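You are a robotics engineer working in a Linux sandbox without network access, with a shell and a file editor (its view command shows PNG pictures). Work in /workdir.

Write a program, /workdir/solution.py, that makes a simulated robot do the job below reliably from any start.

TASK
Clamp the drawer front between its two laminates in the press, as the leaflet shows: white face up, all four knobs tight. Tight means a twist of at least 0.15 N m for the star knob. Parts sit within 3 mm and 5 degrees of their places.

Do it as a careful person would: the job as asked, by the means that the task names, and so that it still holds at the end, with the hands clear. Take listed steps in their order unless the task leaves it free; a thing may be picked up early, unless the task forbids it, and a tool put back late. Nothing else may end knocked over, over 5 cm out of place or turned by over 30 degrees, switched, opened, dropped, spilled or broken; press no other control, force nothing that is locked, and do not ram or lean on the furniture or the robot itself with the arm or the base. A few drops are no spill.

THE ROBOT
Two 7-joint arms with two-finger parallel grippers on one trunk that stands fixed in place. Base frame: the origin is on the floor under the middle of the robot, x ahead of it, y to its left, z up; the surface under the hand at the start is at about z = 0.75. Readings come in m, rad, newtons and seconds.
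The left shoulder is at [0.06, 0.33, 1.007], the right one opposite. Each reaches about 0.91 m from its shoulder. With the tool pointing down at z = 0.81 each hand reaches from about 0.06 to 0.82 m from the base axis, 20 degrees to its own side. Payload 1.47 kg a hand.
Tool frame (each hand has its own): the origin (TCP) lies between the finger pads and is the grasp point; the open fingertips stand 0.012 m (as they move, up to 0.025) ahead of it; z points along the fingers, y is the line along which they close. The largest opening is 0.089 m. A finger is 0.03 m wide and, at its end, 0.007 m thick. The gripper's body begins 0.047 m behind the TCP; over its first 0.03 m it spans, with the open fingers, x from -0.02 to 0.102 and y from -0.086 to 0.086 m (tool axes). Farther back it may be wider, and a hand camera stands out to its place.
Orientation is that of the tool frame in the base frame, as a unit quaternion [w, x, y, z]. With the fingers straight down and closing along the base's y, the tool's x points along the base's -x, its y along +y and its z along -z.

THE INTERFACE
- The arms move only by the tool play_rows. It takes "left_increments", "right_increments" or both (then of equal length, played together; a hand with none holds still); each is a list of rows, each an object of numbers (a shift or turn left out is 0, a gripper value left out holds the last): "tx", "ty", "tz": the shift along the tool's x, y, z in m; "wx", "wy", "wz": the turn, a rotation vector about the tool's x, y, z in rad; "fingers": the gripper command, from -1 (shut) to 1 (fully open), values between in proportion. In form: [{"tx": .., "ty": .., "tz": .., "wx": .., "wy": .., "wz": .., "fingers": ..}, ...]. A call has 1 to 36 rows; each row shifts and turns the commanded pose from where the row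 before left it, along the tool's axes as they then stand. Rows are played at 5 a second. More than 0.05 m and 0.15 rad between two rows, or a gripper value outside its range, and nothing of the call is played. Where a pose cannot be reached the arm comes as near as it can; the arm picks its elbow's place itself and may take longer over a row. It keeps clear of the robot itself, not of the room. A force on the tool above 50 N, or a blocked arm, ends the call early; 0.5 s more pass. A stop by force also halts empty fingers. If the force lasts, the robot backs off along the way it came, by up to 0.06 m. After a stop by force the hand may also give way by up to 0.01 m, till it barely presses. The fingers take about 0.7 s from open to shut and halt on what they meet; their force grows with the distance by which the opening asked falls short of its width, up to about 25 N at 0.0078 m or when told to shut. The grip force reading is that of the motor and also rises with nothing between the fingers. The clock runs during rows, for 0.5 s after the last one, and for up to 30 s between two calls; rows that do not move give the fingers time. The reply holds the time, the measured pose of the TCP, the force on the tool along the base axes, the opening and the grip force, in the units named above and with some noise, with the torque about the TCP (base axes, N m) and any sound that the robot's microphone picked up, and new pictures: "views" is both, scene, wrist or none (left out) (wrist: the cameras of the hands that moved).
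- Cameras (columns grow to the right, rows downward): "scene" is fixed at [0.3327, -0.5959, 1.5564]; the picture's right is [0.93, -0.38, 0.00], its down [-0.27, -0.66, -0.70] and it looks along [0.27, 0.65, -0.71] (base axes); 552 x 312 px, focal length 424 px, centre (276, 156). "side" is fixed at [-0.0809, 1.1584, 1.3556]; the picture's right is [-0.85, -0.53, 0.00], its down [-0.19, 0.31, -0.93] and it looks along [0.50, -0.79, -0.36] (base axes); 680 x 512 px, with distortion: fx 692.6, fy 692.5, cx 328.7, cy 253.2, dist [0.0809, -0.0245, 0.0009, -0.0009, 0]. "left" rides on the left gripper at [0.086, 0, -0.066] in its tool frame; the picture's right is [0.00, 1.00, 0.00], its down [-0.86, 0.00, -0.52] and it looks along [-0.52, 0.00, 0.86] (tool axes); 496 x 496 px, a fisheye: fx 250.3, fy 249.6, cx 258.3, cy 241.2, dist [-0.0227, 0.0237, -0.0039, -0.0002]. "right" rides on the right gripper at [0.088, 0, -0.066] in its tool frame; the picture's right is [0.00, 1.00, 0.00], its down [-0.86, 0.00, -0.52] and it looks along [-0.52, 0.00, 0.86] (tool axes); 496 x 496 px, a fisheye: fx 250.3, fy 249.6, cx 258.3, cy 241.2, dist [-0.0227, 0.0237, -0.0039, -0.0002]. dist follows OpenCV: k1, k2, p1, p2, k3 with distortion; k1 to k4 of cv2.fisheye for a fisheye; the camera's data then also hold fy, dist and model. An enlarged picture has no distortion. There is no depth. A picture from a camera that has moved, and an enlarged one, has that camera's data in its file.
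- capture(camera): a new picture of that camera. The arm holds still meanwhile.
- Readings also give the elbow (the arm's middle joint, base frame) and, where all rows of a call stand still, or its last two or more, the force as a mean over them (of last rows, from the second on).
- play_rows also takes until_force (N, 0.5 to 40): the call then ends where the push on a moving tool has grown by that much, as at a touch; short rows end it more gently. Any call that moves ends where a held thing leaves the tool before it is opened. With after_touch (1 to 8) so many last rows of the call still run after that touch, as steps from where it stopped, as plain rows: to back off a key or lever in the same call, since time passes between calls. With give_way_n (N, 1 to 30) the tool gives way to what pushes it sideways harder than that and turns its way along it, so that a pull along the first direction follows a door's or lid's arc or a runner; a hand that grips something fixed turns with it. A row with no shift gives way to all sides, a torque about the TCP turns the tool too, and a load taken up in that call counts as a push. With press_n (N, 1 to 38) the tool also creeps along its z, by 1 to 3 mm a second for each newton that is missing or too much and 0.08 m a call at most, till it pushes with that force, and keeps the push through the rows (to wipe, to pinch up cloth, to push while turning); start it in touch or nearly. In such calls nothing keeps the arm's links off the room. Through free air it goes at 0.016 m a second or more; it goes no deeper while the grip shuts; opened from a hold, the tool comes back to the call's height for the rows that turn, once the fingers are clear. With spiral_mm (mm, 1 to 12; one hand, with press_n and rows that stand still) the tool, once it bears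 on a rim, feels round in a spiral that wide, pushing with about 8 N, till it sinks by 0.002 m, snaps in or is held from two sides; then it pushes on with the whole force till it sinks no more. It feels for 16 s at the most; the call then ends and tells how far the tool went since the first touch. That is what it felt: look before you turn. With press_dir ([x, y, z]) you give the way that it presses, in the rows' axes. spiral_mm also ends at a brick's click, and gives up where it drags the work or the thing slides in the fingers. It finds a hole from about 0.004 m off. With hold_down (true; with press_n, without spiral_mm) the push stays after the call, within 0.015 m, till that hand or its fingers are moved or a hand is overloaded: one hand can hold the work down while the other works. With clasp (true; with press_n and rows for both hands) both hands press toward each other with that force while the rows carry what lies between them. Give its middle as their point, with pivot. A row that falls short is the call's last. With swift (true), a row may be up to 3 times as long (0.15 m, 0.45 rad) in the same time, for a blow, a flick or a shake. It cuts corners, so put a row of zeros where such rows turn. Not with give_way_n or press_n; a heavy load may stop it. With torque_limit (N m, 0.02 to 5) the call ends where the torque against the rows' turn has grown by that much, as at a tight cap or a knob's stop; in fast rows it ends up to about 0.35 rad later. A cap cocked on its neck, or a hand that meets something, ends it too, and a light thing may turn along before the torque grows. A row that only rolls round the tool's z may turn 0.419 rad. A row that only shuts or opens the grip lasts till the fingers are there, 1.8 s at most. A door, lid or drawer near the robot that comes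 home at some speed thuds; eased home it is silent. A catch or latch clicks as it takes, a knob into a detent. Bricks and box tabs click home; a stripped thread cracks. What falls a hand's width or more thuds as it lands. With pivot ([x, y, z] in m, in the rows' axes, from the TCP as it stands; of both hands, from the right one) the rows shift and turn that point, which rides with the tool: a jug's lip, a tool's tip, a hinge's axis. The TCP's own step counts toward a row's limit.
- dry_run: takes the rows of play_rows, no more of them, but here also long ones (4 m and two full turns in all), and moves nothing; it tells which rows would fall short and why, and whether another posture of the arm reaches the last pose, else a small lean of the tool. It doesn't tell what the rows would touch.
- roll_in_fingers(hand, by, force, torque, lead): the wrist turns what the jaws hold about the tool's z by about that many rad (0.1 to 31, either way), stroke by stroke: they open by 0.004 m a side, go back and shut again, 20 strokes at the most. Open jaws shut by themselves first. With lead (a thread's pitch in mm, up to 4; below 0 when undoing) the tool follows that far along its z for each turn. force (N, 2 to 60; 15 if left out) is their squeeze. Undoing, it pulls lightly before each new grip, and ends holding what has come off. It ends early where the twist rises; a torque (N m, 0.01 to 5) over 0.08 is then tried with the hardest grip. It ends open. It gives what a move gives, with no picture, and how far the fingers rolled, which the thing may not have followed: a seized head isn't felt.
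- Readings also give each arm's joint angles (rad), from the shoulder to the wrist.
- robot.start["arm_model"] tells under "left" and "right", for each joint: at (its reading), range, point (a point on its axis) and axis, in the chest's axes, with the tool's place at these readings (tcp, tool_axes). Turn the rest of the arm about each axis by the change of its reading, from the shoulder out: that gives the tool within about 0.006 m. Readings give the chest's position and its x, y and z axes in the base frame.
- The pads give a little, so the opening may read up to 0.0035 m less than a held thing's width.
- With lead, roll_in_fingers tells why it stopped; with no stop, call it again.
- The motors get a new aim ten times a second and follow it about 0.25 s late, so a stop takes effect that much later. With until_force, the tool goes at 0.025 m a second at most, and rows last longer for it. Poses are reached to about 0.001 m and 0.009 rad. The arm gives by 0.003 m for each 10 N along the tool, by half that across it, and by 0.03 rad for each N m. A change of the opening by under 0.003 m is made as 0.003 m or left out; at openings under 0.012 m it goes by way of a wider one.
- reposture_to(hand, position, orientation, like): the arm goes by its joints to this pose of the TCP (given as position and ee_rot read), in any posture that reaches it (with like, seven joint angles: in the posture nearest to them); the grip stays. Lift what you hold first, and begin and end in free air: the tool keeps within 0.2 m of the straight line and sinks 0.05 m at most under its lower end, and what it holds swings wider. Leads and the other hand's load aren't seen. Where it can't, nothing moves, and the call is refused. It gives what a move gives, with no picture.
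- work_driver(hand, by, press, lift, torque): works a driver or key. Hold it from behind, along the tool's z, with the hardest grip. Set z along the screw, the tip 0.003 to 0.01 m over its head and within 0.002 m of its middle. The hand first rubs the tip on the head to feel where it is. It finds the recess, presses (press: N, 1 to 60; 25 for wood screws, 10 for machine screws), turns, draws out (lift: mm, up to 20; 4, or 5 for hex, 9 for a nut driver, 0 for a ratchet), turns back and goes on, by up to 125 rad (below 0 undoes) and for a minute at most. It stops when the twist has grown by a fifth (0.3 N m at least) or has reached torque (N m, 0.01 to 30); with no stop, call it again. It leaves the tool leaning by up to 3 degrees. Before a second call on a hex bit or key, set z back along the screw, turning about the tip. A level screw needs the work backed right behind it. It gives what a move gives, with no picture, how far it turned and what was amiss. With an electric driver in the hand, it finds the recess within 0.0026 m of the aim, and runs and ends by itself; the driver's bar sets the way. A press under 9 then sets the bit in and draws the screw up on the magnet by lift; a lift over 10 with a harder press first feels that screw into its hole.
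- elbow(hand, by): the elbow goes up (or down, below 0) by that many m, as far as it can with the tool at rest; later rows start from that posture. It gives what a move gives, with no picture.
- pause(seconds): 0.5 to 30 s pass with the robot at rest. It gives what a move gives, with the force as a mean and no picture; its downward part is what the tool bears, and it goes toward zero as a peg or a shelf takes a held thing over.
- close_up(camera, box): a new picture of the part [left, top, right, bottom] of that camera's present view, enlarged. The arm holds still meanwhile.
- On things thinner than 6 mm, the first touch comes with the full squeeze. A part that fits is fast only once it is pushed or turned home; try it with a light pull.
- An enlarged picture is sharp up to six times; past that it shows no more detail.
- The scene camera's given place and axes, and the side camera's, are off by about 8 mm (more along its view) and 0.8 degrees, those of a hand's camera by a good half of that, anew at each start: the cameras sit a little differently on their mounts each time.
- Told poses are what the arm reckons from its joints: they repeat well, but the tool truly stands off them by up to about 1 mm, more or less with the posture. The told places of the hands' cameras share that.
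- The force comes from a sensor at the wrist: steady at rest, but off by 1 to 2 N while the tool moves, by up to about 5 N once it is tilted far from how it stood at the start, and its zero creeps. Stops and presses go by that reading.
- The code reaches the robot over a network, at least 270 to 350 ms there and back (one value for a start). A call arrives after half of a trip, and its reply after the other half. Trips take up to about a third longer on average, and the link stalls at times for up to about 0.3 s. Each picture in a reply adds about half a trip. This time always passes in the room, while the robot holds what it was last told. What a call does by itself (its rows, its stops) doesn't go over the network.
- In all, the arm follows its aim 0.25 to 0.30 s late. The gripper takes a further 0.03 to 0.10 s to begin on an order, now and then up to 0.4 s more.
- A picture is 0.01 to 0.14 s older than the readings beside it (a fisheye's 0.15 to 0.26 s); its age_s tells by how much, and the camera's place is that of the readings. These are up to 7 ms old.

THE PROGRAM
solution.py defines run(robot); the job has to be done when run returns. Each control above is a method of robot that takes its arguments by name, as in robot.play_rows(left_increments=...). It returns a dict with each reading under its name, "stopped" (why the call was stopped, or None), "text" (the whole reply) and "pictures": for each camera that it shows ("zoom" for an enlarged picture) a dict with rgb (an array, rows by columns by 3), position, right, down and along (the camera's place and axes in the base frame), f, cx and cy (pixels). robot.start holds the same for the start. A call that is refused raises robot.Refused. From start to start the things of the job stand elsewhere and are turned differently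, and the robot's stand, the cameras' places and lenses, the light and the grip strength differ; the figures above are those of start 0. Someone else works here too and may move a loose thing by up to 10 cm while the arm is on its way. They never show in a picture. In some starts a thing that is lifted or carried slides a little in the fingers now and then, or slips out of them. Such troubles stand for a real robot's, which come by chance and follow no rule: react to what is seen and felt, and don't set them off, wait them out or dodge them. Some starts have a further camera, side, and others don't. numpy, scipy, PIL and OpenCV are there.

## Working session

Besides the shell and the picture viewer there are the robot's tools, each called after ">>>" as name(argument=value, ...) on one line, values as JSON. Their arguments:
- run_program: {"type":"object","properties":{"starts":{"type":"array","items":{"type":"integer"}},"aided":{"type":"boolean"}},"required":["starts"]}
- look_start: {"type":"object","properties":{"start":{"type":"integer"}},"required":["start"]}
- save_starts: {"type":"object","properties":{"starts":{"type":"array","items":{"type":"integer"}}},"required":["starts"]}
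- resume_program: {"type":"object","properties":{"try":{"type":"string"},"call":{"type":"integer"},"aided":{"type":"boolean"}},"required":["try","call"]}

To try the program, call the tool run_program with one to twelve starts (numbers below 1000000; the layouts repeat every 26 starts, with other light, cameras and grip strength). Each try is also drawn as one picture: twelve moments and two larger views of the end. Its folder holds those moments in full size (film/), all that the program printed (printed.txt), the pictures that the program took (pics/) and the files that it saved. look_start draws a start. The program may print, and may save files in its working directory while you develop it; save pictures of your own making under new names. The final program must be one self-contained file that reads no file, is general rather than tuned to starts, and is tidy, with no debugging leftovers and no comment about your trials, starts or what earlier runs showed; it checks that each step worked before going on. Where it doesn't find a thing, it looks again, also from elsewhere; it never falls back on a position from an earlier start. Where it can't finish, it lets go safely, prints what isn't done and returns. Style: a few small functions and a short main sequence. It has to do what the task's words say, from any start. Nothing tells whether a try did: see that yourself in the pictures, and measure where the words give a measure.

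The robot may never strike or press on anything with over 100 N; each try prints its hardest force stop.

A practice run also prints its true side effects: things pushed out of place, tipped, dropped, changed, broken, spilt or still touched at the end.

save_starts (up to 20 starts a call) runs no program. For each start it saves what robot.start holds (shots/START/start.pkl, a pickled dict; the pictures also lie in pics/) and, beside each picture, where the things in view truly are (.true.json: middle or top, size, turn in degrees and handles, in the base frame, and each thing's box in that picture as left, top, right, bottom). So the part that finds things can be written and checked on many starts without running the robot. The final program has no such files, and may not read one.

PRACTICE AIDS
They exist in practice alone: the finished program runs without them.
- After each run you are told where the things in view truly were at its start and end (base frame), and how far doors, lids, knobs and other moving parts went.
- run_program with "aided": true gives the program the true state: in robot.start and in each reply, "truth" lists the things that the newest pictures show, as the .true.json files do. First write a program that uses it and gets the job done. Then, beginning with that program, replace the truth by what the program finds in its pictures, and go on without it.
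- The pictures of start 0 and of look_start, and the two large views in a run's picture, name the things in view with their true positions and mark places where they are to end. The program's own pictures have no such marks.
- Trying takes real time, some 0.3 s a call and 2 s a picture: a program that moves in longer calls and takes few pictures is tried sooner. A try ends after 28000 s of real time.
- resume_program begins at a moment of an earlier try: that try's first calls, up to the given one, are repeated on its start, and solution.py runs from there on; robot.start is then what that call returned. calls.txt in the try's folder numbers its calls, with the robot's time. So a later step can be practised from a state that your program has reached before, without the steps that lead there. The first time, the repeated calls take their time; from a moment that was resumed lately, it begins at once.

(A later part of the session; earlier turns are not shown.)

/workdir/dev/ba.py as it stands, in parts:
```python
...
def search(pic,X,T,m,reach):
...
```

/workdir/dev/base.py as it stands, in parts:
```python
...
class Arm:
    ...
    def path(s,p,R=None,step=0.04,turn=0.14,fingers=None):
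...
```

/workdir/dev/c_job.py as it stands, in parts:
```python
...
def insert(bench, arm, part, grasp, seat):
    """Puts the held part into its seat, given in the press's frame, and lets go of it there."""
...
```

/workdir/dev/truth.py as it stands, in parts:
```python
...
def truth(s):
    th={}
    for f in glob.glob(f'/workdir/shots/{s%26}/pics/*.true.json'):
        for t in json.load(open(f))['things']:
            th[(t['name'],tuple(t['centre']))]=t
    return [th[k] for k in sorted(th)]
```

```bash
cd /workdir && for f in d_dbg e2 e6 e7 e8 vt p1 p2 l1 s1 mont base; do echo "### $f"; cat dev/$f.py; done; ls runs; ls runs/020* | head -40
```

```text
### d_dbg


# ---- DEBUG
import pickle as _pk, time as _time
np.set_printoptions(precision=4,suppress=True,linewidth=200)
_n=[0]
def ps(T): return '(%.4f %.4f %.4f y%.1f p%.1f r%.1f)'%(*T[:3,3],*Rotation.from_matrix(T[:3,:3]).as_euler('ZYX',degrees=True))
TRUTH=[None]
def spy(robot):
    cu=robot.close_up
    def f(**k):
        r=cu(**k); TRUTH[0]=r.get('truth'); return r
    robot.close_up=f
_look=Arm.look
def _look2(self,points,margin):
    v=_look(self,points,margin); _n[0]+=1; v.n=_n[0]
    import sys
    f=sys._getframe(1); f=f.f_back if f.f_code.co_name=='look_round' else f
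    _pk.dump(dict(rgb=cv2.imencode('.png',(v.image**2).round().astype(np.uint8))[1],told=v.told,mount=self.mount,tool=v.tool,opening=v.opening,focal=v.focal,centre=v.centre,side=self.side,by=f.f_code.co_name,points=np.mean(points,0),t=self.reply['t'],truth=TRUTH[0]),open('v%03d.pkl'%v.n,'wb'))
    return v
Arm.look=_look2
_cal=calibrate
def calibrate(s):
    r=_cal(s); log('cal',len(s),untwist(r[0])*1000,ps(r[1]),'%.2f'%r[2]); return r
def wrap(owner,name,after):
    f=getattr(owner,name) if owner else globals()[name]
    def g(*a,**k):
        r=f(*a,**k); after(r,*a,**k); return r
    setattr(owner,name,g) if owner else globals().__setitem__(name,g)
_LOG=open('log.txt','w')
def log(*a): print(*a,file=_LOG,flush=True)
def mm(T): return str((untwist(T)*[1e3,1e3,1e3,57.3,57.3,57.3]).round(1))
import sys as _sys
def caller(n=3): return _sys._getframe(n).f_code.co_name
def _a(r,view,part,start,*a,**k):
    if caller() not in('detect','spot_press','<listcomp>'): log('   fit',caller(),'v%d'%view.n,part.name,'%.2f'%r.score,mm(inv(start)@r.pose),ps(r.pose))
wrap(None,'fit',_a)
def _a(r,view,part,centre,*a,**k):
    if r or caller()=='look_again': log('   det',caller(),'v%d'%view.n,part.name,['%.2f'%t.score+ps(t.pose)[:28] for t in r])
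wrap(None,'detect',_a)
wrap(None,'choose',lambda r,b,part,seat:log('PLAN t%.0f'%r.arm.reply['t'],part.name,seat[:3,3],r.arm.side,r.thing.part.name,ps(r.thing.pose),'tool',ps(r.thing.pose@r.grasp),'direct',r.direct,r.roomy))
wrap(Arm,'lower',lambda r,s,g,*a:log('   lower',caller(),'left %.1f'%(r*1e3),'xy',((s.tool-g)[:2,3]*1e3).round(1),s.reply[s.side+'_force'],s.opening,(s.reply['stopped'] or '')[:60]))
wrap(Arm,'settle',lambda r,s,g:log('   settle',mm(inv(g)@s.tool),'swing %.2f spare %.3f'%(s.swing(g),s.spare(g)),s.reply[s.side+'_joint angles']))
wrap(Arm,'feel_in',lambda r,s:log('   SPIRAL',s.reply['stopped'],[l for l in s.reply['text'].split('\n') if 'since' in l]))
def _a(r,s,reply):
    ex={k:v for k,v in reply.items() if not any(k.endswith(e) for e in ('position','ee_rot','force','torque','width','angles','elbow','axes','z of')) and not k.startswith('stopped') and k not in('t','text','pictures','truth','stopped','arm_model')}
    if ex or (reply['stopped'] and 'as much as' not in reply['stopped'] and 'torque grew' not in reply['stopped']): log('   !! t%.0f'%reply['t'],s.side,ps(s.tool),s.opening,str(ex)[:300],reply['stopped'])
wrap(Arm,'note',_a)
wrap(None,'turn_knob',lambda r,b,k,*a:log('TURN',k.pose[:3,3],a,r,'t%.0f'%max(x.reply['t'] for x in b.arms)))
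wrap(Arm,'unfold',lambda r,s,*a:log('   unfold',s.side,a,s.reply[s.side+'_joint angles']))
def save_state(bench,name):
    L=lambda ts:[(t.part.name,t.pose,t.score) for t in ts]
    _pk.dump(dict(press=bench.press,loose=L(bench.loose),fitted=L(bench.fitted),arms=[(a.lens,a.seat,a.mount,a.parked) for a in bench.arms],t=max(a.reply['t'] for a in bench.arms)),open(name+'.pkl','wb'))
def load_state(robot,path):
    d=_pk.load(open('/workdir/runs/'+path+'.pkl','rb')); P={p.name:p for p in LEVELS}
    robot.start['pictures']={'left':d['arms'][0][0],'right':d['arms'][1][0]}
    b=Bench(robot); b.press=d['press']; b.loose,b.fitted=[[Thing(P[n],p,s) for n,p,s in d[k]] for k in('loose','fitted')]
    for a,x in zip(b.arms,d['arms']): a.lens,a.seat,a.mount,a.parked=x
    return b
### e2
def run(robot):
    t0=_time.time()
    bench=Bench(robot)
    for arm in bench.arms: arm.unfold(0.3*arm.sign); arm.park()
    find_press(bench)
    for arm in bench.arms[::-1]: calibrate_arm(bench,arm)
    for p in tiles(bench): review(bench,p)
    for t in sorted(bench.loose,key=lambda t:t.part.name): log('KNOWN',t.part.name,ps(t.pose),'%.2f'%t.score)
    try:
        for part,seat in STEPS: save_state(bench,'s%d'%len(bench.fitted)); install(bench,part,seat)
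        save_state(bench,'s14')
    except (Unfinished,Setback) as e: print('UNFINISHED',e,len(bench.fitted)); save_state(bench,'end')
    print('real %.0f'%(_time.time()-t0))
### e6
def run(robot):
    t0=_time.time()
    bench=load_state(robot,'017_start53/s14')
    play=Arm.play
    def p2(s,rows,**o):
        a=s.swing(s.tool); r=play(s,rows,**o)
        if 'torque_limit' in o: log('      stroke %.2f'%(a-s.swing(s.tool)),'z %.4f'%s.tool[2,3],s.reply[s.side+'_ft_torque'],s.reply[s.side+'_force'],s.opening,(s.reply['stopped'] or '')[:70])
        return r
    Arm.play=p2
    try: tighten(bench); print('tight')
    except (Unfinished,Setback) as e: print('UNFINISHED',e)
    for a in bench.arms: a.park()
    print('real %.0f'%(_time.time()-t0))
### e7
NAME={BROWN:'brown',FRONT:'plywood',WHITE:'white',BLOCK:'red',BAR:'clamping',SPACER:'spacer',KNOB:'star'}
def things(tr): return tr.get('things',tr) if isinstance(tr,dict) else (tr or [])
def drop_one(robot,bench,rng,part,seat,seen):
    plan=choose(bench,part,seat); arm=plan.arm
    pick(bench,arm,plan.thing,plan.grasp)
    m,turn=best_spin(arm,Thing(part,bench.press@seat),plan.grasp,bench.obstacles())
    hover=raised(bench.press@seat@turn@plan.grasp,STUD_TOP+(0.028 if part in (SPACER,KNOB) else 0.016)-seat[2,3])
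    if not plan.direct: hover=raised(arm.tool,0.15)
    u=rng.random()
    if u<0.6:
        rows=arm.rows_through([raised(t,max(0,CRUISE-t[2,3])) for t in (arm.tool,hover)]+[hover],0.045)
        k=int(rng.integers(1,len(rows))); rows[k].update(fingers(part.width+0.01)); arm.play(rows[:k+3]); ph='travel %d/%d'%(k,len(rows))
    else:
        arm.travel(hover); d=rng.uniform(0,0.024 if part in (SPACER,KNOB) else 0.02)*(u>0.75); arm.move(raised(hover,-d)); arm.jaws(part.width+0.01); ph='hover -%.0f'%(d*1e3)
    at=arm.tool[:3,3].copy()
    arm.move(raised(arm.tool,0.08))
    arm=bench.nearest_arm(at); arm.overlook(np.r_[at[:2],BOARD],0.33); arm.look_round(np.r_[at[:2],BOARD],0.35)
    cands=[t for t in things(TRUTH[0])+things(robot.capture(camera='scene').get('truth')) if NAME[part] in t['name']]
    known=[t.pose[:2,3] for t in bench.at_hand(part)+[t for t in bench.stack() if t.part is part]]+seen.setdefault(part,[])
    new=[t for t in cands if all(norm(np.array(t['centre'][:2])-p)>0.006 for p in known)]
    if not new: print('DROP',part.name,ph,(at-bench.press[:3,3]).round(3),'-> lost'); return
    t=min(new,key=lambda t:norm(t['centre']-at)); c=np.array(t['centre']); seen[part].append(c[:2])
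    n0=_n[0]+1
    p=np.r_[c[:2],BOARD]
    try:
        arm=bench.nearest_arm(p); arm.overlook(p,0.27); arm.look_round(p,0.16)
        for sl in (1.7,-2.2):
            arm.overlook(p,0.26,sl*arm.sign,0.12); arm.look_round(c,0.11)
    except Setback as e: log('view',e)
    log('DROP',part.name,ph,(at-bench.press[:3,3]).round(3),'->',(c-bench.press[:3,3]).round(3),'yaw',t['yaw'],'tilt',t['tilt'],'v',n0)
def run(robot):
    spy(robot)
    rng=np.random.default_rng(int(robot.start['pictures']['left']['rgb'].sum()))
    bench=Bench(robot)
    for arm in bench.arms: arm.unfold(0.3*arm.sign); arm.park()
    find_press(bench)
    for arm in bench.arms[::-1]: calibrate_arm(bench,arm)
    for p in tiles(bench): review(bench,p)
    first=int(rng.choice(FIRSTS)); seen={}
    try:
        for part,seat in STEPS[:first]: install(bench,part,seat)
    except (Unfinished,Setback) as e: print('UNFINISHED',e,len(bench.fitted)); bench.arms[0].jaws(0.08); bench.arms[1].jaws(0.08)
    save_state(bench,'mid')
    for part,seat in STEPS[first:LAST]:
        try: drop_one(robot,bench,rng,part,seat,seen)
        except Setback as e:
            log('skip',part.name,e)
            for a in bench.arms:
                if not a.parked: a.jaws(a.opening+0.012); a.move(raised(a.tool,0.05))
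FIRSTS=[4,5,6,6,6,6]; LAST=14
### e8
def truth_of(reply,name):
    tr=reply.get('truth'); 
    if isinstance(tr,dict): tr=tr.get('things',tr)
    for t in tr:
        if name in t['name']: return t
def run(robot):
    bench=Bench(robot); arm=bench.arms[0]
    arm.unfold(0.3)
    def where(name='brown'):
        t=truth_of(robot.capture(camera='left'),name); return t
    def T(t,z): return frame(*t['centre'][:2],z,np.radians((t['yaw']+110)%180-110))
    def S(t): return '%s y%d t%d'%(t['centre'],t['yaw'],t['tilt'])
    t=truth_of(robot.start,'brown'); g=grasp_of(BROWN,(0,0,0))
    tool=T(t,0.778)@g
    arm.travel(raised(tool,0.04),0.069); arm.lower(tool); arm.jaws(0.047)
    spot=frame(0.40,t['centre'][1]+0.02,TABLE,-1.2)
    arm.move(raised(arm.tool,0.02),raised(spot@g,0.045)); arm.lower(spot@g,3); arm.jaws(0.069); arm.move(raised(arm.tool,0.04))
    for gap,push in ((0.013,0),(0.013,-0.002),(0.006,0),(0.006,0.002),(0.013,0.002)):
        t=where(); tool=T(t,TABLE)@g
        arm.jaws(0.056+gap); arm.settle(raised(tool,0.012)); left=arm.lower(raised(tool,-0.004),3)-0.004
        if push: arm.move(raised(arm.tool,-push))
        arm.jaws(0.047); f=arm.reply['left_force']; w=arm.opening
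        ok=arm.play(arm.rows_through([raised(arm.tool,0.03)],0.02)+[STILL]*3); t2=where()
        print('gap',gap,'push',push,'left %.1f'%(left*1e3),'F',f,'w',w,arm.opening,ok,S(t2))
        if ok and holds(arm,BROWN):
            ok=arm.play([{'tx':0.04},{'tx':0.04},{'tx':-0.04},{'tx':-0.04},{'ty':0.04},{'ty':-0.04},STILL,STILL]); print('   shaken',ok,S(where()))
            arm.lower(raised(tool,0.0),3)
        arm.jaws(0.069); arm.move(raised(tool,0.04))
    # drag with two fingertips
    for force in (3,6):
        t=where(); P=T(t,TABLE); gg=tool_at(0,0,0.0015+fingertip(0.034),0)
        arm.jaws(0.034); arm.settle(raised(P@gg,0.008)); arm.lower(raised(P@gg,-0.003),2)
        D=frame(0.02,0.01,0,0.3*(1 if force==3 else -1))
        goal=P@D@inv(P)@arm.tool
        arm.play([STILL]*3+arm.rows_through([goal],0.005)+[STILL],press_n=force)
        print('drag',force,arm.reply['stopped'],arm.reply['left_force'])
        arm.move(raised(arm.tool,0.04)); t2=where(); print('   error',mm(inv(P@D)@T(t2,TABLE)))
### vt
import sys,pickle,time; sys.path.insert(0,'dev')
from a_vision import *
from mont import mont
np.set_printoptions(precision=4,suppress=True,linewidth=200)
def draw(view,things,scale=1.3,label='',others=()):
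    im=cv2.resize((view.image**2).clip(0,255).astype(np.uint8)[...,::-1],None,fx=scale,fy=scale,interpolation=cv2.INTER_CUBIC).copy()
    for t in things:
        P,_=t.part.edges(moved(inv(t.pose),view.eye)); P=moved(t.pose,P); s=view.shows(P,[o for o in others if o is not t])
        for u,k in zip(view.pixels(P),s):
            cv2.circle(im,tuple(np.round(((u+.5)*scale-.5)*4).clip(-9999,9999).astype(int).tolist()),4,(0,0,255) if k else (255,128,0),-1,cv2.LINE_AA,2)
    if label: cv2.putText(im,label,(3,int(496*scale)-6),0,0.5,(0,255,255),1)
    return im
M0=twist(np.array([-0.0021,0.0037,0.0092,0.0048,0.0031,-0.0033]))
def lview(l,m=M0): return View(l['pic'],m,pose_of(l['p'],Rotation.from_matrix(l['R'])),l['w'])
def ps(T): return '%.4f %.4f %.4f yaw %.1f p %.1f r %.1f'%(*T[:3,3],*Rotation.from_matrix(T[:3,:3]).as_euler('ZYX',degrees=True))
import glob
from truth import truth
def pview(f):
    d=pickle.load(open(f,'rb')); v=View.__new__(View)
    v.told,v.tool,v.opening,v.focal,v.centre=d['told'],d['tool'],d['opening'],d['focal'],d['centre']
    v.camera=v.told@d['mount']; v.eye=v.camera[:3,3]; v.image=np.sqrt(cv2.imdecode(d['rgb'],1).astype(np.float32)); v.blurred={}; v.d=d
    return v
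def views(run,by=None): return [v for v in map(pview,sorted(glob.glob(f'runs/{run}/v*.pkl'))) if by is None or v.d['by']==by]
NAMES={'brown backing laminate':BROWN,'plywood drawer front':FRONT,'white face laminate':WHITE,'red pressing block':BLOCK,'clamping bar':BAR,'steel spacer':SPACER,'star knob':KNOB}
def true_things(s):
    out=[]
    for t in truth(s):
        if t['name'] in NAMES:
            p=NAMES[t['name']]; yaw=np.radians(t['yaw'])
            if p is SPACER and 60<t['tilt']<120: p=ON_EDGE; yaw+=np.pi/2
            if p is KNOB: yaw=yaw
            z=t['centre'][2]-p.height/2; z=min([TABLE,BOARD,RISERS],key=lambda l:abs(l-z))
            out.append(Thing(p,frame(*t['centre'][:2],z,yaw)))
    return out
### p1
import sys,pickle; sys.path.insert(0,'dev'); sys.path.insert(0,'.')
src=''.join(open(f'dev/{n}.py').read() for n in('a_vision','b_arm','c_job'))
exec(src)
from truth import truth
np.set_printoptions(precision=4,suppress=True,linewidth=200)
def ps(T): return '(%.4f %.4f %.4f y%.1f p%.1f r%.1f)'%(*T[:3,3],*Rotation.from_matrix(T[:3,:3]).as_euler('ZYX',degrees=True))
NAMES={'brown backing laminate':BROWN,'plywood drawer front':FRONT,'white face laminate':WHITE,'red pressing block':BLOCK,'clamping bar':BAR,'steel spacer':SPACER,'star knob':KNOB}
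def mkbench(s):
    class R: pass
    r=R(); r.start=pickle.load(open(f'shots/{s}/start.pkl','rb'))
    b=Bench(r)
    for t in truth(s):
        if t['name'] in NAMES:
            p=NAMES[t['name']]; yaw=np.radians(t['yaw'])
            if p is SPACER and 60<t['tilt']<120: p=ON_EDGE; yaw+=np.pi/2
            z=t['centre'][2]-p.height/2; z=min([TABLE,BOARD,RISERS],key=lambda l:abs(l-z))
            b.loose.append(Thing(p,frame(*t['centre'][:2],z,yaw)))
        if t['name']=='laminate press': b.press=frame(*t['centre'][:2],BOARD)
    if b.press is None: b.press=frame(0.595,b.at_hand(BROWN)[0].pose[1,3]-0.16,BOARD)
    return b
if __name__=='__main__':
    b=mkbench(0); t=b.at_hand(BROWN)[0]; arm=b.arms[0]
    for st in STYLES:
        for sp in (0,180):
            tool=t.pose@frame(yaw=np.radians(sp))@grasp_of(BROWN,st)
            print(st,sp,ps(tool),'spare %.3f %.3f swing %.2f room %.4f'%(arm.spare(tool),arm.spare(raised(tool,CRUISE-tool[2,3])),arm.swing(tool),room(tool,0.069,b.obstacles(but=t))))
### p2
from p1 import *
import time
for s in map(int,sys.argv[1:]):
    b=mkbench(s); line=[]; t0=time.time()
    for part,seat in STEPS:
        for k in range(4):
            try: p=choose(b,part,seat); arm,thing,grasp,direct=p.arm,p.thing,p.grasp,p.direct
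            except Setback as e: line.append('FAIL '+part.name); break
            tool=thing.pose@grasp
            lean=np.degrees(abs(np.arcsin(tool[2,0]))); rm=room(tool,thing.part.width+GAP,b.obstacles(but=thing))
            b.loose.remove(thing)
            d='%s%s%s'%(thing.part.name[:3] if thing.part is not ON_EDGE else 'EDGE',arm.side[0].upper(),'/%d'%lean if lean>1 else '')+('(%.1f)'%(rm*1e3) if rm<0.005 else '')
            if direct:
                m,turn=best_spin(arm,Thing(part,b.press@seat),grasp,b.obstacles()); rm=room(b.press@seat@turn@grasp,part.width+GAP,b.obstacles())
                line.append(d+('[%.1f]'%(rm*1e3) if rm<0.005 else '')); b.fitted.append(Thing(part,seat)); break
            line.append(d+'>'); b.loose.append(Thing(part,free_spot(b,part)))
    print(s,' '.join(line),'%.0fs'%(time.time()-t0))
### l1
from vt import *
import re
P={p.name:p for p in LEVELS}; KEY={BROWN:'brown',FRONT:'plywood',WHITE:'white',BLOCK:'red',BAR:'clamping',SPACER:'spacer',KNOB:'star'}
def things(tr): return tr.get('things',tr) if isinstance(tr,dict) else (tr or [])
def cases():
    out=[]
    for f in sorted(glob.glob('runs/020_start*/log.txt')):
        r=f.split('/')[1]
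        for l in open(f):
            m=re.match(r'DROP (.*?) (hover|travel).*-> \[(.*)\] yaw (\S+) tilt (\S+) v (\d+)',l)
            if m:
                d=pickle.load(open(f'runs/{r}/mid.pkl','rb')); c=np.array(m[3].split(),float)
                out.append(dict(run=r,part=P[m[1]],rel=c,c=c+d['press'][:3,3],tilt=float(m[5]),n=int(m[6]),press=d['press'],stack=[Thing(P[n],d['press']@p) for n,p,s in d['fitted']]))
    return out
def vs(c): return [pview('runs/%s/v%03d.pkl'%(c['run'],c['n']+k)) for k in range(3)]
if __name__=='__main__':
    C=[c for c in cases() if 10<c['tilt']<170 or (c['tilt']>170 and c['part'] is KNOB) or (c['rel'][2]>0.02 and c['part'] is not KNOB and c['rel'][2]<0.085)]
    k=int(sys.argv[1]); out=[]
    for c in C[k::2]:
        V=vs(c); others=[Thing(KIT_BOARD,c['press']),Thing(PRESS,c['press'])]+c['stack']; t0=time.time()
        G=guesses(V[0],c['part'],c['c']+[0.02,0.02,0],0.11,others)
        def good(t):
            ray=(c['c']-V[0].eye); ray/=norm(ray); d=t.middle()-c['c']
            return norm(d-(d@ray)*ray)<0.003 and abs(d@ray)<0.03 and min(abs(np.degrees(np.arccos(s*t.pose[2,2].clip(-1,1)))-c['tilt']) for s in ((1,) if c['part'] is KNOB else (1,-1)))<20
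        r=[i for i,t in enumerate(G) if good(t)]
        print(c['run'][9:],c['n'],c['part'].name,c['rel'],c['tilt'],'n',len(G),'best %.2f'%G[0].score,'good',[(i,round(float(G[i].score),2),int(1e3*(G[i].middle()-c['c'])[2])) for i in r[:3]],'%.0fs'%(time.time()-t0),flush=True)
        out.append((c['run'],c['n'],[(t.pose,t.score) for t in G]))
    pickle.dump(out,open(f'/tmp/g{k}.pkl','wb'))
### s1
from vt import *
# show views: run n n n ...
ims=[]
for a in sys.argv[1:]:
    r,n=a.split(':'); v=pview('runs/%s/v%03d.pkl'%(r,int(n))); ims.append(draw(v,[],0.9,a+' '+v.d['by']))
mont(ims,'v/m1.png',min(4,len(ims)),1)
### mont
import sys, cv2, numpy as np
def mont(files, out, cols=3, scale=1.0, labels=None):
    ims=[cv2.imread(f) if isinstance(f,str) else f for f in files]
    ims=[cv2.resize(i,None,fx=scale,fy=scale,interpolation=cv2.INTER_AREA if scale<1 else cv2.INTER_CUBIC) for i in ims]
    h=max(i.shape[0] for i in ims); w=max(i.shape[1] for i in ims)
    rows=(len(ims)+cols-1)//cols
    M=np.zeros((rows*h,cols*w,3),np.uint8)
    for k,i in enumerate(ims):
        r,c=divmod(k,cols); M[r*h:r*h+i.shape[0],c*w:c*w+i.shape[1]]=i
        t=labels[k] if labels else (files[k][-22:] if isinstance(files[k],str) else str(k))
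        cv2.putText(M,t,(c*w+3,r*h+14),0,0.45,(0,255,255),1)
    cv2.imwrite(out,M)
if __name__=='__main__':
    mont(sys.argv[4:],sys.argv[1],int(sys.argv[2]),float(sys.argv[3]))
### base
import numpy as np, cv2, pickle
from scipy.spatial.transform import Rotation as Rot
np.set_printoptions(precision=4,suppress=True,linewidth=200)
DOWN=np.diag([-1.,1,-1])
def orient(yaw=0,tilt=0,az=0):
    """yaw about vertical; then lean the fingers by tilt toward azimuth az (deg)"""
    a=np.radians(az); ax=np.array([np.sin(a),-np.cos(a),0])
    return Rot.from_rotvec(ax*np.radians(tilt)).as_matrix()@Rot.from_euler('z',yaw,degrees=True).as_matrix()@DOWN
def tip(w): return np.interp(w,[0,.022,.036,.055,.07,.089],[.0245,.025,.0243,.022,.0186,.012])
LOG=[]
class Arm:
    def __init__(s,robot,side):
        s.r=robot; s.side=side; s.upd(robot.start); s.cp,s.cR=s.p,s.R
    def upd(s,r):
        s.last=r
        s.p=np.array(r[s.side+'_position']); q=r[s.side+'_ee_rot']; s.R=Rot.from_quat([*q[1:],q[0]]).as_matrix()
        s.w=r[s.side+'_width']; s.f=np.array(r[s.side+'_force']); s.q=np.array(r[s.side+'_joint angles'])
        return r
    def sync(s): s.cp,s.cR=s.p,s.R
    def rows(s,rows,**k):
        return s.upd(s.r.play_rows(**{s.side+'_increments':rows},**k))
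    def path(s,p,R=None,step=0.04,turn=0.14,fingers=None):
        R=s.cR if R is None else R
        d=np.array(p)-s.cp; w=Rot.from_matrix(s.cR.T@R).as_rotvec()
        n=int(max(1,np.ceil(np.linalg.norm(d)/step),np.ceil(np.linalg.norm(w)/turn)))
        rows=[]
        for i in range(n):
            Ri=s.cR@Rot.from_rotvec(w*i/n).as_matrix()
            row=dict(zip(('tx','ty','tz','wx','wy','wz'),map(float,[*(Ri.T@d/n),*(w/n)])))
            if fingers is not None: row['fingers']=fingers
            rows.append(row)
        return rows
    def go(s,p,R=None,step=0.04,turn=0.14,fingers=None,rest=2,**k):
        R=s.cR if R is None else R
        r=s.rows(s.path(p,R,step,turn,fingers)+[{'tx':0.}]*(0 if k else rest),**k)
        s.cp,s.cR=np.array(p,float),R
        if r['stopped']: s.cp=s.p
        print(s.side,'go',np.round(p,4),'err',np.round((s.p-p)*1000,1),'rot',np.round(Rot.from_matrix(R.T@s.R).as_rotvec(),3),'q7',s.q[6],'F',s.f,'w',s.w,(r['stopped'] or '')[:70],s.extra())
        return r
    def extra(s):
        return {k:v for k,v in s.last.items() if not any(k.endswith(e) for e in ('position','ee_rot','force','torque','width','angles','elbow','axes',"tool's z of")) and k not in('t','text','pictures','truth','stopped')}
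    def grip(s,w,**k):
        r=s.rows([{'fingers':float(np.clip(w/0.089*2-1,-1,1))}],**k)
        print(s.side,'grip',w,s.w,r[s.side+'_grasp_force'],s.p,s.f,s.extra())
        return r
    def zoom(s,box):
        s.z=s.r.close_up(camera=s.side,box=box); return s.z['pictures']['zoom']
    def cap(s):
        s.z=s.r.capture(camera=s.side); return s.z['pictures'][s.side]
def shot(A,c,half,tag=''):
    R=A.R; pos=A.p+R@[0.086,0,-0.066]; right=R[:,1]; down=R@[-0.856,0,-0.517]; along=R@[-0.517,0,0.856]
    v=np.array(c)-pos; x=np.array([v@right,v@down,v@along]); th=np.arctan2(np.hypot(*x[:2]),x[2]); u=x[:2]/np.hypot(*x[:2])*th*250+[258,241]
    z=A.zoom([max(0,u[0]-half),max(0,u[1]-half),min(496,u[0]+half),min(496,u[1]+half)])
    LOG.append(dict(pic=z,p=A.p,R=A.R,q=A.q,w=A.w,side=A.side,tag=tag,truth=A.z.get('truth')))
    pickle.dump(LOG,open('log.pkl','wb'))
    for t in A.z.get('truth',[]):
        if tag and tag in t['name']: print('   truth',t)
003_start0
004_start0
005_start13
005_start17
005_start21
005_start6
005_start8
006_start0
007_start0
008_start0
009_start0
010_start17
010_start8
011_start27
011_start32
011_start38
011_start39
011_start40
011_start47
011_start48
011_start50
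012_start0
012_start13
012_start38
012_start50
012_start6
012_start8
013_start0
014_start0
014_start13
014_start38
014_start50
014_start6
014_start8
015_start13
016_start13
017_start53
017_start54
017_start55
017_start56
017_start57
017_start61
017_start62
017_start63
017_start66
017_start69
017_start70
017_start73
018_start53
018_start54
018_start57
018_start66
018_start69
018_start8
019_start53
020_start0
020_start1
020_start10
020_start11
020_start14
020_start18
020_start2
020_start3
020_start4
020_start5
020_start7
020_start9
021_start57
021_start63
runs/020_start0:
calls.txt
film
film.png
log.txt
mid.pkl
pics
printed.txt
solution.py
v001.pkl
v002.pkl
v003.pkl
v004.pkl
v005.pkl
v006.pkl
v007.pkl
v008.pkl
v009.pkl
v010.pkl
v011.pkl
v012.pkl
v013.pkl
v014.pkl
v015.pkl
v016.pkl
v017.pkl
v018.pkl
v019.pkl
v020.pkl
v021.pkl
v022.pkl
v023.pkl
v024.pkl
v025.pkl
v026.pkl
v027.pkl
v028.pkl
v029.pkl
v030.pkl
v031.pkl
```

View /workdir/start0/pics/000_scene.png

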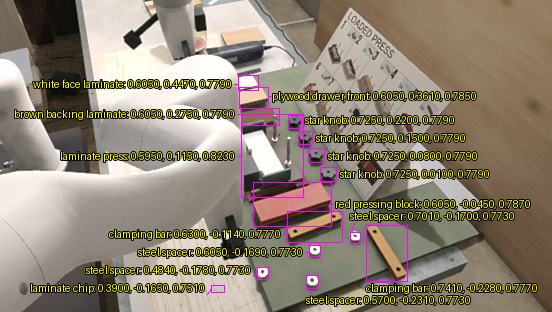

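View /workdir/start0/pics/000_side.png

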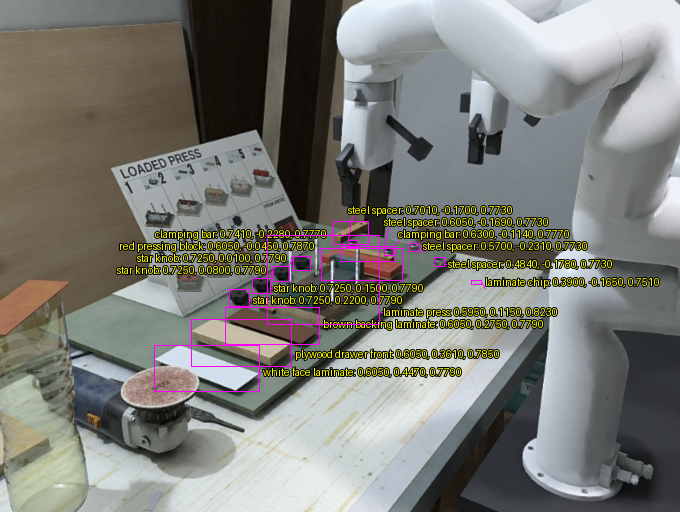

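```bash
cd /workdir && for f in runs/*/log.txt; do if grep -q "left the tool\|has left\|slipped" $f; then n=$(grep -n "left the tool" $f | head -3); r=$(dirname $f); case $r in *020*) grep -B3 "left the tool" $f | grep -v "^--" | cut -c1-170 | head -5 | sed "s|^|$r |";; *) grep -B2 "left the tool" $f | cut -c1-170| sed "s|^|$r |";; esac; fi; done | grep "!!" | head -40; sed -n 1,12p runs/017_start54/calls.txt | cut -c1-200; cat dev/truth.py dev/tr.py
```

```text
runs/014_start8    !! t216 left (0.6051 0.2761 0.7967 y-0.3 p0.1 r-179.9) 0.056 {"left joints allow a turn about the tool's z of": [3.84, -3.491]} None
runs/014_start8    !! t217 left (0.6047 0.2755 0.8172 y-0.3 p0.0 r180.0) 0.056 {"left joints allow a turn about the tool's z of": [3.84, -2.967]} None
runs/014_start8    !! t221 left (0.5975 0.1431 0.9437 y-75.0 p0.3 r179.8) 0.0468 {"left joints allow a turn about the tool's z of": [2.618, -4.014], 'stopped in row 15 (left hand)': 'the
runs/017_start54    !! t330 left (0.5952 0.1163 0.9149 y-89.8 p-0.2 r-179.9) 0.0468 {} stopped in row 18 (left hand): the held thing left the tool; the commanded pose is now the measured 
runs/017_start66    !! t323 left (0.5942 0.0152 0.8573 y-89.7 p-0.6 r180.0) 0.0451 {} stopped in row 4 (left hand): the held thing left the tool; the commanded pose is now the measured on
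runs/017_start69    !! t770 right (0.4262 -0.0288 0.9301 y44.9 p-0.1 r180.0) 0.0119 {} stopped in row 5 (right hand): the held thing left the tool; the commanded pose is now the measured 
runs/018_start53    !! t19 left (0.6038 0.2248 0.9454 y-0.0 p-0.1 r-179.9) 0.0468 {'heard': 'thud'} stopped in row 6 (left hand): the held thing left the tool; the commanded pose is now t
runs/018_start66    !! t44 left (0.6092 0.1743 0.9463 y-3.9 p-0.3 r-180.0) 0.0468 {'heard': 'thud'} stopped in row 12 (left hand): the held thing left the tool; the commanded pose is now 
runs/018_start66    !! t78 left (0.6058 0.2614 0.8552 y-0.1 p-0.1 r-179.9) 0.0468 {'heard': 'thud'} stopped in row 16 (left hand): the held thing left the tool; the commanded pose is now 
runs/018_start69    !! t158 left (0.6049 0.3466 0.9162 y-0.2 p-0.2 r179.9) 0.0476 {'heard': 'thud'} stopped in row 14 (left hand): the held thing left the tool; the commanded pose is now 
runs/018_start8    !! t101 left (0.6060 0.3603 0.8910 y-0.3 p-0.0 r179.9) 0.0472 {'heard': 'thud'} stopped in row 15 (left hand): the held thing left the tool; the commanded pose is now 
runs/020_start0    !! t283 left (0.6031 0.3131 0.9451 y-17.2 p-0.1 r-179.6) 0.0467 {'heard': 'thud'} stopped in row 7 (left hand): the held thing left the tool; the commanded pose is now
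runs/020_start18    !! t384 right (0.7187 -0.0614 0.9453 y51.3 p-31.4 r180.0) 0.0128 {} stopped in row 6 (right hand): the held thing left the tool; the commanded pose is now the measured
runs/020_start5    !! t344 left (0.5945 0.1142 0.9203 y-89.9 p0.2 r179.7) 0.0468 {'heard': 'thud'} stopped in row 19 (left hand): the held thing left the tool; the commanded pose is now 
runs/020_start7    !! t308 left (0.5962 0.1480 0.9459 y-80.6 p-0.3 r-179.7) 0.0481 {} stopped in row 15 (left hand): the held thing left the tool; the commanded pose is now the measured 
runs/021_start57    !! t38 left (0.4010 0.2961 0.7955 y-68.8 p-0.0 r-179.8) 0.0477 {} stopped in row 2 (left hand): the held thing left the tool; the commanded pose is now the measured on
runs/021_start57    !! t80 left (0.4026 0.2970 0.7989 y-69.2 p0.1 r179.7) 0.0466 {} stopped in row 3 (left hand): the held thing left the tool; the commanded pose is now the measured one
runs/021_start57    !! t94 left (0.4028 0.2968 0.7968 y-69.0 p-0.0 r-179.4) 0.0481 {} stopped in row 3 (left hand): the held thing left the tool; the commanded pose is now the measured on
runs/021_start63    !! t37 left (0.3990 0.3938 0.7989 y-69.1 p0.0 r180.0) 0.0464 {} stopped in row 3 (left hand): the held thing left the tool; the commanded pose is now the measured one
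runs/021_start63    !! t85 left (0.4064 0.3969 0.7749 y-69.1 p-0.0 r-179.8) 0.0468 {} stopped in row 1 (left hand): the held thing left the tool; the commanded pose is now the measured on
runs/021_start63    !! t98 left (0.4103 0.3971 0.7747 y-69.0 p0.1 r-179.7) 0.0464 {} stopped in row 1 (left hand): the held thing left the tool; the commanded pose is now the measured one
1 1.4 s play_rows
2 5.1 s reposture_to
3 7.8 s play_rows
4 9.2 s play_rows
5 13.0 s reposture_to
6 15.6 s play_rows
7 17.1 s play_rows
8 18.8 s reposture_to
9 20.8 s play_rows
10 21.2 s close_up
11 28.9 s play_rows
12 30.3 s play_rows
import json,glob
def truth(s):
    th={}
    for f in glob.glob(f'/workdir/shots/{s%26}/pics/*.true.json'):
        for t in json.load(open(f))['things']:
            th[(t['name'],tuple(t['centre']))]=t
    return [th[k] for k in sorted(th)]
import json,glob,pickle
for s in range(26):
    th={}
    for f in glob.glob(f'shots/{s}/pics/*.true.json'):
        for t in json.load(open(f))['things']:
            th[(t['name'],tuple(t['centre']))]=t
    d=pickle.load(open(f'shots/{s}/start.pkl','rb'))
    print('==',s,d['left_position'],d['right_position'],list(d['pictures']))
    by={}
    for (n,c),t in sorted(th.items()):
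        by.setdefault(n,[]).append(t)
    for n,l in by.items():
        print('  ',n,l[0]['size'],' '.join(f"({t['centre'][0]},{t['centre'][1]},{t['centre'][2]};{t['yaw']:.0f})" for t in l))
```

```bash
cd /workdir && python3 - <<'E'
import sys; sys.path.insert(0,'dev')
from truth import truth
for t in truth(0): print(t)
E
cat runs/017_start54/printed.txt | head -30; grep -h "^DROP" runs/020*/log.txt | grep -v "spacer\|knob" | cut -c1-150
```

```text
{'name': 'brown backing laminate', 'centre': [0.605, 0.275, 0.779], 'size': [0.17, 0.056, 0.002], 'yaw': 0.0, 'tilt': 0, 'foot_top_z': [0.778, 0.779], 'box': [280, 215, 325, 303]}
{'name': 'clamping bar', 'centre': [0.63, -0.114, 0.777], 'size': [0.126, 0.022, 0.018], 'yaw': -177.0, 'tilt': 0, 'foot_top_z': [0.768, 0.786], 'box': [73, 240, 110, 299]}
{'name': 'clamping bar', 'centre': [0.741, -0.228, 0.777], 'size': [0.126, 0.022, 0.018], 'yaw': -92.0, 'tilt': 0, 'foot_top_z': [0.768, 0.786], 'box': [52, 296, 97, 316]}
{'name': 'laminate chip', 'centre': [0.39, -0.165, 0.751], 'size': [0.025, 0.01, 0.001], 'yaw': -30.0, 'tilt': 0, 'foot_top_z': [0.75, 0.751], 'box': [42, 140, 50, 157]}
{'name': 'laminate press', 'centre': [0.595, 0.115, 0.823], 'size': [0.2, 0.132, 0.11], 'yaw': -90.0, 'tilt': 0, 'foot_top_z': [0.768, 0.878], 'box': [129, 218, 263, 330]}
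{'name': 'plywood drawer front', 'centre': [0.605, 0.361, 0.785], 'size': [0.17, 0.056, 0.015], 'yaw': 0.0, 'tilt': 0, 'foot_top_z': [0.778, 0.793], 'box': [327, 216, 382, 307]}
{'name': 'red pressing block', 'centre': [0.605, -0.045, 0.787], 'size': [0.17, 0.056, 0.018], 'yaw': 0.0, 'tilt': 0, 'foot_top_z': [0.778, 0.796], 'box': [84, 218, 137, 304]}
{'name': 'star knob', 'centre': [0.725, 0.01, 0.779], 'size': [0.038, 0.038, 0.022], 'yaw': -90.0, 'tilt': 0, 'foot_top_z': [0.768, 0.79]}
{'name': 'star knob', 'centre': [0.725, 0.08, 0.779], 'size': [0.038, 0.038, 0.022], 'yaw': -90.0, 'tilt': 0, 'foot_top_z': [0.768, 0.79], 'box': [180, 306, 202, 324]}
{'name': 'star knob', 'centre': [0.725, 0.15, 0.779], 'size': [0.038, 0.038, 0.022], 'yaw': -90.0, 'tilt': 0, 'foot_top_z': [0.768, 0.79], 'box': [217, 309, 238, 326]}
{'name': 'star knob', 'centre': [0.725, 0.22, 0.779], 'size': [0.038, 0.038, 0.022], 'yaw': -90.0, 'tilt': 0, 'foot_top_z': [0.768, 0.79], 'box': [254, 308, 276, 326]}
{'name': 'steel spacer', 'centre': [0.484, -0.178, 0.773], 'size': [0.022, 0.022, 0.01], 'yaw': -32.0, 'tilt': 0, 'foot_top_z': [0.768, 0.778], 'box': [40, 195, 52, 209]}
{'name': 'steel spacer', 'centre': [0.57, -0.231, 0.773], 'size': [0.022, 0.022, 0.01], 'yaw': -142.0, 'tilt': 0, 'foot_top_z': [0.768, 0.778], 'box': [39, 236, 49, 248]}
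{'name': 'steel spacer', 'centre': [0.605, -0.169, 0.773], 'size': [0.022, 0.022, 0.01], 'yaw': -76.0, 'tilt': 0, 'foot_top_z': [0.768, 0.778], 'box': [64, 251, 74, 264]}
{'name': 'steel spacer', 'centre': [0.701, -0.17, 0.773], 'size': [0.022, 0.022, 0.01], 'yaw': 70.0, 'tilt': 0, 'foot_top_z': [0.768, 0.778], 'box': [80, 288, 91, 300]}
{'name': 'white face laminate', 'centre': [0.605, 0.447, 0.779], 'size': [0.17, 0.056, 0.002], 'yaw': 0.0, 'tilt': 0, 'foot_top_z': [0.778, 0.779], 'box': [373, 217, 422, 295]}
Trying again: the left arm was stopped: stopped in row 18 (left hand): the held thing left the tool; the commanded pose is now the measured one.
UNFINISHED the left arm was stopped: stopped in row 18 (left hand): the held thing left the tool; the commanded pose is now the measured one 2
real 613
DROP bar travel 3/10 [ 0.006 -0.158  0.176] -> [ 0.012 -0.231  0.009] yaw 7.0 tilt 0 v 48
DROP bar travel 4/10 [ 0.004 -0.12   0.177] -> [ 0.011 -0.228  0.009] yaw 0.0 tilt 0 v 54
DROP bar travel 12/14 [0.003 0.045 0.156] -> [0.014 0.01  0.077] yaw -11.0 tilt 0 v 51
DROP bar travel 2/10 [ 0.015 -0.195  0.177] -> [ 0.009 -0.233  0.009] yaw 1.0 tilt 0 v 56
DROP bar hover -0 [-0.001 -0.045  0.159] -> [-0.013 -0.162  0.018] yaw -9.0 tilt 89 v 44
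DROP bar hover -5 [-0.001  0.045  0.153] -> [-0.001  0.047  0.079] yaw 0.0 tilt 6 v 41
DROP bar travel 5/10 [ 0.003 -0.083  0.178] -> [ 0.003 -0.174  0.037] yaw 0.0 tilt 0 v 46
```

```bash
cd /workdir && cat dev/e5.py; for r in runs/018*; do echo "== $r"; cat $r/printed.txt | cut -c1-220 | head -20; done; echo; cat runs/020_start9/printed.txt; grep -n "fit in_hand" runs/017*/log.txt runs/020*/log.txt runs/014*/log.txt | awk '{print}' | python3 -c "
import sys,re
for l in sys.stdin:
    m=re.search(r'\[(.*?)\]',l); v=list(map(float,m[1].split()))
    sc=float(re.search(r' (\d\.\d\d) \[',l)[1]) if re.search(r' (\d\.\d\d) \[',l) else -1
    if abs(v[2])>1.2 or sc<0.6 or abs(v[0])>2.5 or abs(v[3])>2 or abs(v[4])>2: print(l.strip()[:170])
"
```

```text
def truth_of(reply,name):
    tr=reply.get('truth'); 
    if isinstance(tr,dict): tr=tr.get('things',tr)
    for t in tr:
        if name in t['name']: return t
def run(robot):
    bench=Bench(robot); arm=bench.arms[0]
    arm.unfold(0.3)
    start=robot.start
    for name,part,tips in (('brown',BROWN,-0.003),('plywood',FRONT,0.003),('white',WHITE,-0.003)):
        t=truth_of(start,name); part.tips=tips
        P=frame(*t['centre'][:2],0.778,0.0)
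        g=grasp_of(part,(0,0,0)); tool=P@g
        arm.travel(raised(tool,0.05),0.069)
        t=truth_of(robot.capture(camera='left'),name)
        if t is None: print(name,'not seen'); continue
        tool=frame(*t['centre'][:2],0.778,np.radians((t['yaw']+90)%180-90))@g
        arm.settle(raised(tool,0.03)); arm.lower(tool); arm.jaws(0.047)
        t0=arm.reply['t']; out=[]
        try:
            for k in range(7):
                arm.move(raised(tool,0.15)); arm.move(raised(tool,0.15)@frame(0.05,0,0,0.8),raised(tool,0.15),raised(tool,0.03))
                r=robot.capture(camera='left'); t=truth_of(r,name)
                out.append(str((moved(inv(arm.tool),t['centre'])*1000).round().astype(int).tolist()+[t['tilt']]).replace(' ',''))
            arm.lower(raised(tool,-0.002),3)
        except Setback as e:
            out.append('DROP after %.1f s at z %.3f %s'%(arm.reply['t']-t0,arm.tool[2,3],str(e)[25:70]))
            t=truth_of(robot.capture(camera='left'),name); out.append(str(t and (t['centre'],t['yaw'],t['tilt'])))
        print(name,'t%.0f'%t0,'grip',arm.reply['left_grasp_force'],' '.join(out))
        arm.jaws(0.069); arm.move(raised(arm.tool,0.06))
== runs/018_start53
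brown t17 grip 0.1 DROP after 1.9 s at z 0.945  stopped in row 6 (left hand): the held thing ([0.604, 0.222, 0.779], 2.0, 0)
plywood t32 grip 23.5 [-1,0,17,1] [-1,-1,18,1] [0,0,17,1] [-1,-1,17,1] [0,0,17,1] [0,-1,17,1] [0,0,17,0]
white t102 grip 27.5 [-1,0,17,0] [-1,0,17,0] [0,0,17,1] [0,0,17,1] [-1,-1,17,0] [0,0,17,0] [0,0,17,1]
== runs/018_start54
brown t18 grip 22.7 [1,1,18,0] [0,0,18,0] [1,0,17,0] [0,1,18,0] [0,1,18,1] [1,0,18,0] [1,1,18,0]
plywood t86 grip 23.3 [1,0,17,0] [0,0,17,0] [1,0,23,0] [0,1,23,0] [1,0,23,0] [0,1,23,0] [1,0,24,0]
white t152 grip 27.7 [0,0,17,0] [0,1,19,1] [0,0,18,1] [0,0,17,1] [0,1,18,1] [0,0,18,1] [0,1,18,0]
== runs/018_start57
brown t19 grip 25.2 [1,0,18,1] [1,0,18,1] [0,0,18,1] [0,0,18,1] [0,0,18,1] [0,1,18,1] [0,0,18,1]
plywood t87 grip 23.3 [0,0,16,0] [0,0,16,1] [0,1,16,0] [0,0,16,0] [0,0,17,0] [0,0,16,0] [1,0,17,0]
white t154 grip 24.4 [0,0,17,1] [0,1,17,1] [0,0,18,0] [-1,0,17,1] [-1,0,17,1] [0,1,17,1] [-1,1,17,1]
== runs/018_start66
brown t17 grip 0.1 [0,0,18,1] [0,0,18,1] [0,0,19,1] DROP after 26.9 s at z 0.946  stopped in row 12 (left hand): the held thin ([0.619, 0.177, 0.779], -8.0, 0)
plywood t57 grip 0.0 [0,0,17,0] [0,-1,18,0] DROP after 20.7 s at z 0.855  stopped in row 16 (left hand): the held thin ([0.603, 0.261, 0.785], 0.0, 0)
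white t94 grip 22.0 [1,-1,17,1] [1,0,18,1] [1,-1,18,1] [0,0,17,1] [0,0,17,1] [1,0,17,1] [1,0,18,1]
== runs/018_start69
brown t17 grip 19.3 [0,-1,18,1] [-1,-1,18,1] [-1,0,18,1] [-1,-1,18,1] [0,-1,18,1] [-1,0,18,1] [0,-1,19,1]
plywood t85 grip 19.8 [-1,-1,18,1] [-1,0,18,0] [0,-1,17,1] [-1,-1,17,1] [0,-1,17,0] [0,-1,17,0] [0,-1,17,1]
white t152 grip 0.6 DROP after 6.1 s at z 0.916  stopped in row 14 (left hand): the held thin ([0.604, 0.318, 0.776], 1.0, 14)
== runs/018_start8
brown t16 grip 18.5 [0,1,18,1] [0,1,18,1] [0,1,17,0] [0,1,18,1] [0,1,17,1] [0,1,17,1] [0,1,18,1]
plywood t81 grip 0.0 [0,1,17,0] [0,0,18,0] DROP after 20.0 s at z 0.891  stopped in row 15 (left hand): the held thin ([0.603, 0.361, 0.785], 2.0, 0)
white t113 grip 17.7 [1,1,18,1] [0,1,18,1] [1,1,18,2] [0,1,18,1] [1,0,18,1] [0,1,18,1] [1,1,18,1]

Trying again: the drawer front isn't in the hand as it was taken.
UNFINISHED the drawer front isn't in the hand as it was taken 1
runs/017_start55/log.txt:58:   fit in_hand v30 brown laminate 0.83 [-0.2  0.3  1.3  0.1 -0.1 -0.1] (0.5963 0.1154 0.8946 y-90.0 p0.0 r0.1)
runs/020_start11/log.txt:61:   fit in_hand v38 white laminate 0.90 [-0.7 -0.2  1.5 -0.4  0.  -0.1] (0.5948 0.2147 0.8958 y-89.9 p0.2 r-0.4)
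runs/020_start18/log.txt:65:   fit in_hand v38 white laminate 0.90 [ 0.1  0.2  1.7  0.1  0.5 -0. ] (0.5945 0.1645 0.8952 y-90.2 p0.2 r0.1)
runs/020_start2/log.txt:81:   fit in_hand v49 bar 0.86 [-0.2 -0.4  1.6 -0.   0.5 -0.1] (0.5962 0.1582 0.8967 y-0.2 p0.3 r0.2)
runs/020_start9/log.txt:43:   fit in_hand v30 brown laminate 0.82 [ 0.4 -0.2  1.3 -0.3  0.1  0. ] (0.5939 0.1136 0.8954 y-90.1 p0.0 r-0.6)
runs/020_start9/log.txt:52:   fit in_hand v34 drawer front 0.70 [-0.4  0.8 -1.5  0.1  1.1 -0.2] (0.5955 0.1142 0.8916 y-89.8 p1.2 r0.0)
runs/020_start9/log.txt:66:   fit in_hand v38 drawer front 0.47 [ 0.1 -0.7 -0.7 -0.  -0.2 -0.3] (0.5920 0.1135 0.8877 y-89.7 p-0.0 r-0.7)
runs/014_start0/log.txt:138:   fit in_hand v38 white laminate 0.86 [ 0.5 -0.1  1.6 -0.4 -0.   0.1] (0.5955 0.1146 0.8958 y-89.7 p-0.0 r-0.4)
```

```bash
cd /workdir && cat runs/021_start57/printed.txt runs/021_start63/printed.txt | cut -c1-220; grep -l "where it was seen" runs/*/printed.txt; grep -h "Trying again" runs/01[1-7]*/printed.txt runs/020*/printed.txt | cut -c1-110 | sort | uniq -c
```

```text
gap 0.013 push 0 left 0.2 F [-3.3, 0.3, 15.7] w 0.0451 0.0477 False [0.403, 0.297, 0.751] y-69 t0
gap 0.013 push -0.002 left 0.3 F [-0.8, 0.4, 7.1] w 0.0466 0.0462 True [0.403, 0.297, 0.751] y-69 t0
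gap 0.006 push 0 left 1.8 F [-1.6, -0.5, 9.3] w 0.0474 0.0462 True [0.403, 0.297, 0.751] y-69 t0
gap 0.006 push 0.002 left 2.1 F [0.0, -0.5, 9.5] w 0.0444 0.0466 False [0.402, 0.297, 0.751] y-69 t0
gap 0.013 push 0.002 left 0.3 F [-2.5, -0.8, 16.7] w 0.0462 0.0481 False [0.403, 0.297, 0.751] y-69 t0
drag 3 None [-0.5, 0.6, 2.7]
   error [ -4.6  -0.8   0.    0.    0.  -13.2]
drag 6 None [-0.8, 1.3, 6.2]
   error [-3.1 -1.1  0.   0.   0.  10.2]
gap 0.013 push 0 left 0.3 F [-2.2, -0.7, 14.4] w 0.048 0.0464 False [0.401, 0.394, 0.751] y-69 t0
gap 0.013 push -0.002 left 0.7 F [-0.7, -0.1, 7.0] w 0.0468 0.0464 True [0.402, 0.395, 0.751] y-69 t0
gap 0.006 push 0 left 1.9 F [-0.7, -0.8, 7.7] w 0.0475 0.0473 True [0.405, 0.396, 0.751] y-69 t0
gap 0.006 push 0.002 left 1.9 F [-0.4, -1.0, 11.1] w 0.048 0.0468 False [0.407, 0.397, 0.751] y-69 t0
gap 0.013 push 0.002 left 0.3 F [-2.7, -0.2, 7.0] w 0.0464 0.0468 True [0.413, 0.398, 0.751] y-69 t0
drag 3 None [-0.9, 0.7, 2.8]
   error [ -4.6  -0.8   0.    0.    0.  -12.2]
drag 6 None [-3.7, 1.3, 5.3]
   error [-5.1 -3.   0.   0.   0.  12.2]
runs/014_start6/printed.txt
      6 Trying again: no brown laminate can be taken.
      1 Trying again: the drawer front isn't in the hand as it was taken.
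      1 Trying again: the fingers didn't get the bar.
      1 Trying again: the fingers met something on their way to the bar.
      1 Trying again: the fingers met something on their way to the knob.
      1 Trying again: the knob needs another grasp.
      2 Trying again: the left arm fell short.
      2 Trying again: the left arm was stopped: stopped in row 15 (left hand): the held thing left the tool; the comma
      1 Trying again: the left arm was stopped: stopped in row 18 (left hand): the held thing left the tool; the comma
      1 Trying again: the left arm was stopped: stopped in row 19 (left hand): the held thing left the tool; the comma
      1 Trying again: the left arm was stopped: stopped in row 4 (left hand): the held thing left the tool; the comman
      1 Trying again: the left arm was stopped: stopped in row 7 (left hand): the held thing left the tool; the comman
      3 Trying again: the right arm fell short.
      1 Trying again: the right arm was stopped: stopped in row 5 (right hand): the held thing left the tool; the comm
      1 Trying again: the right arm was stopped: stopped in row 6 (right hand): the held thing left the tool; the comm
      1 Trying again: the spacer isn't where it was seen.
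      1 Trying again: the white laminate doesn't go down to its seat.
```

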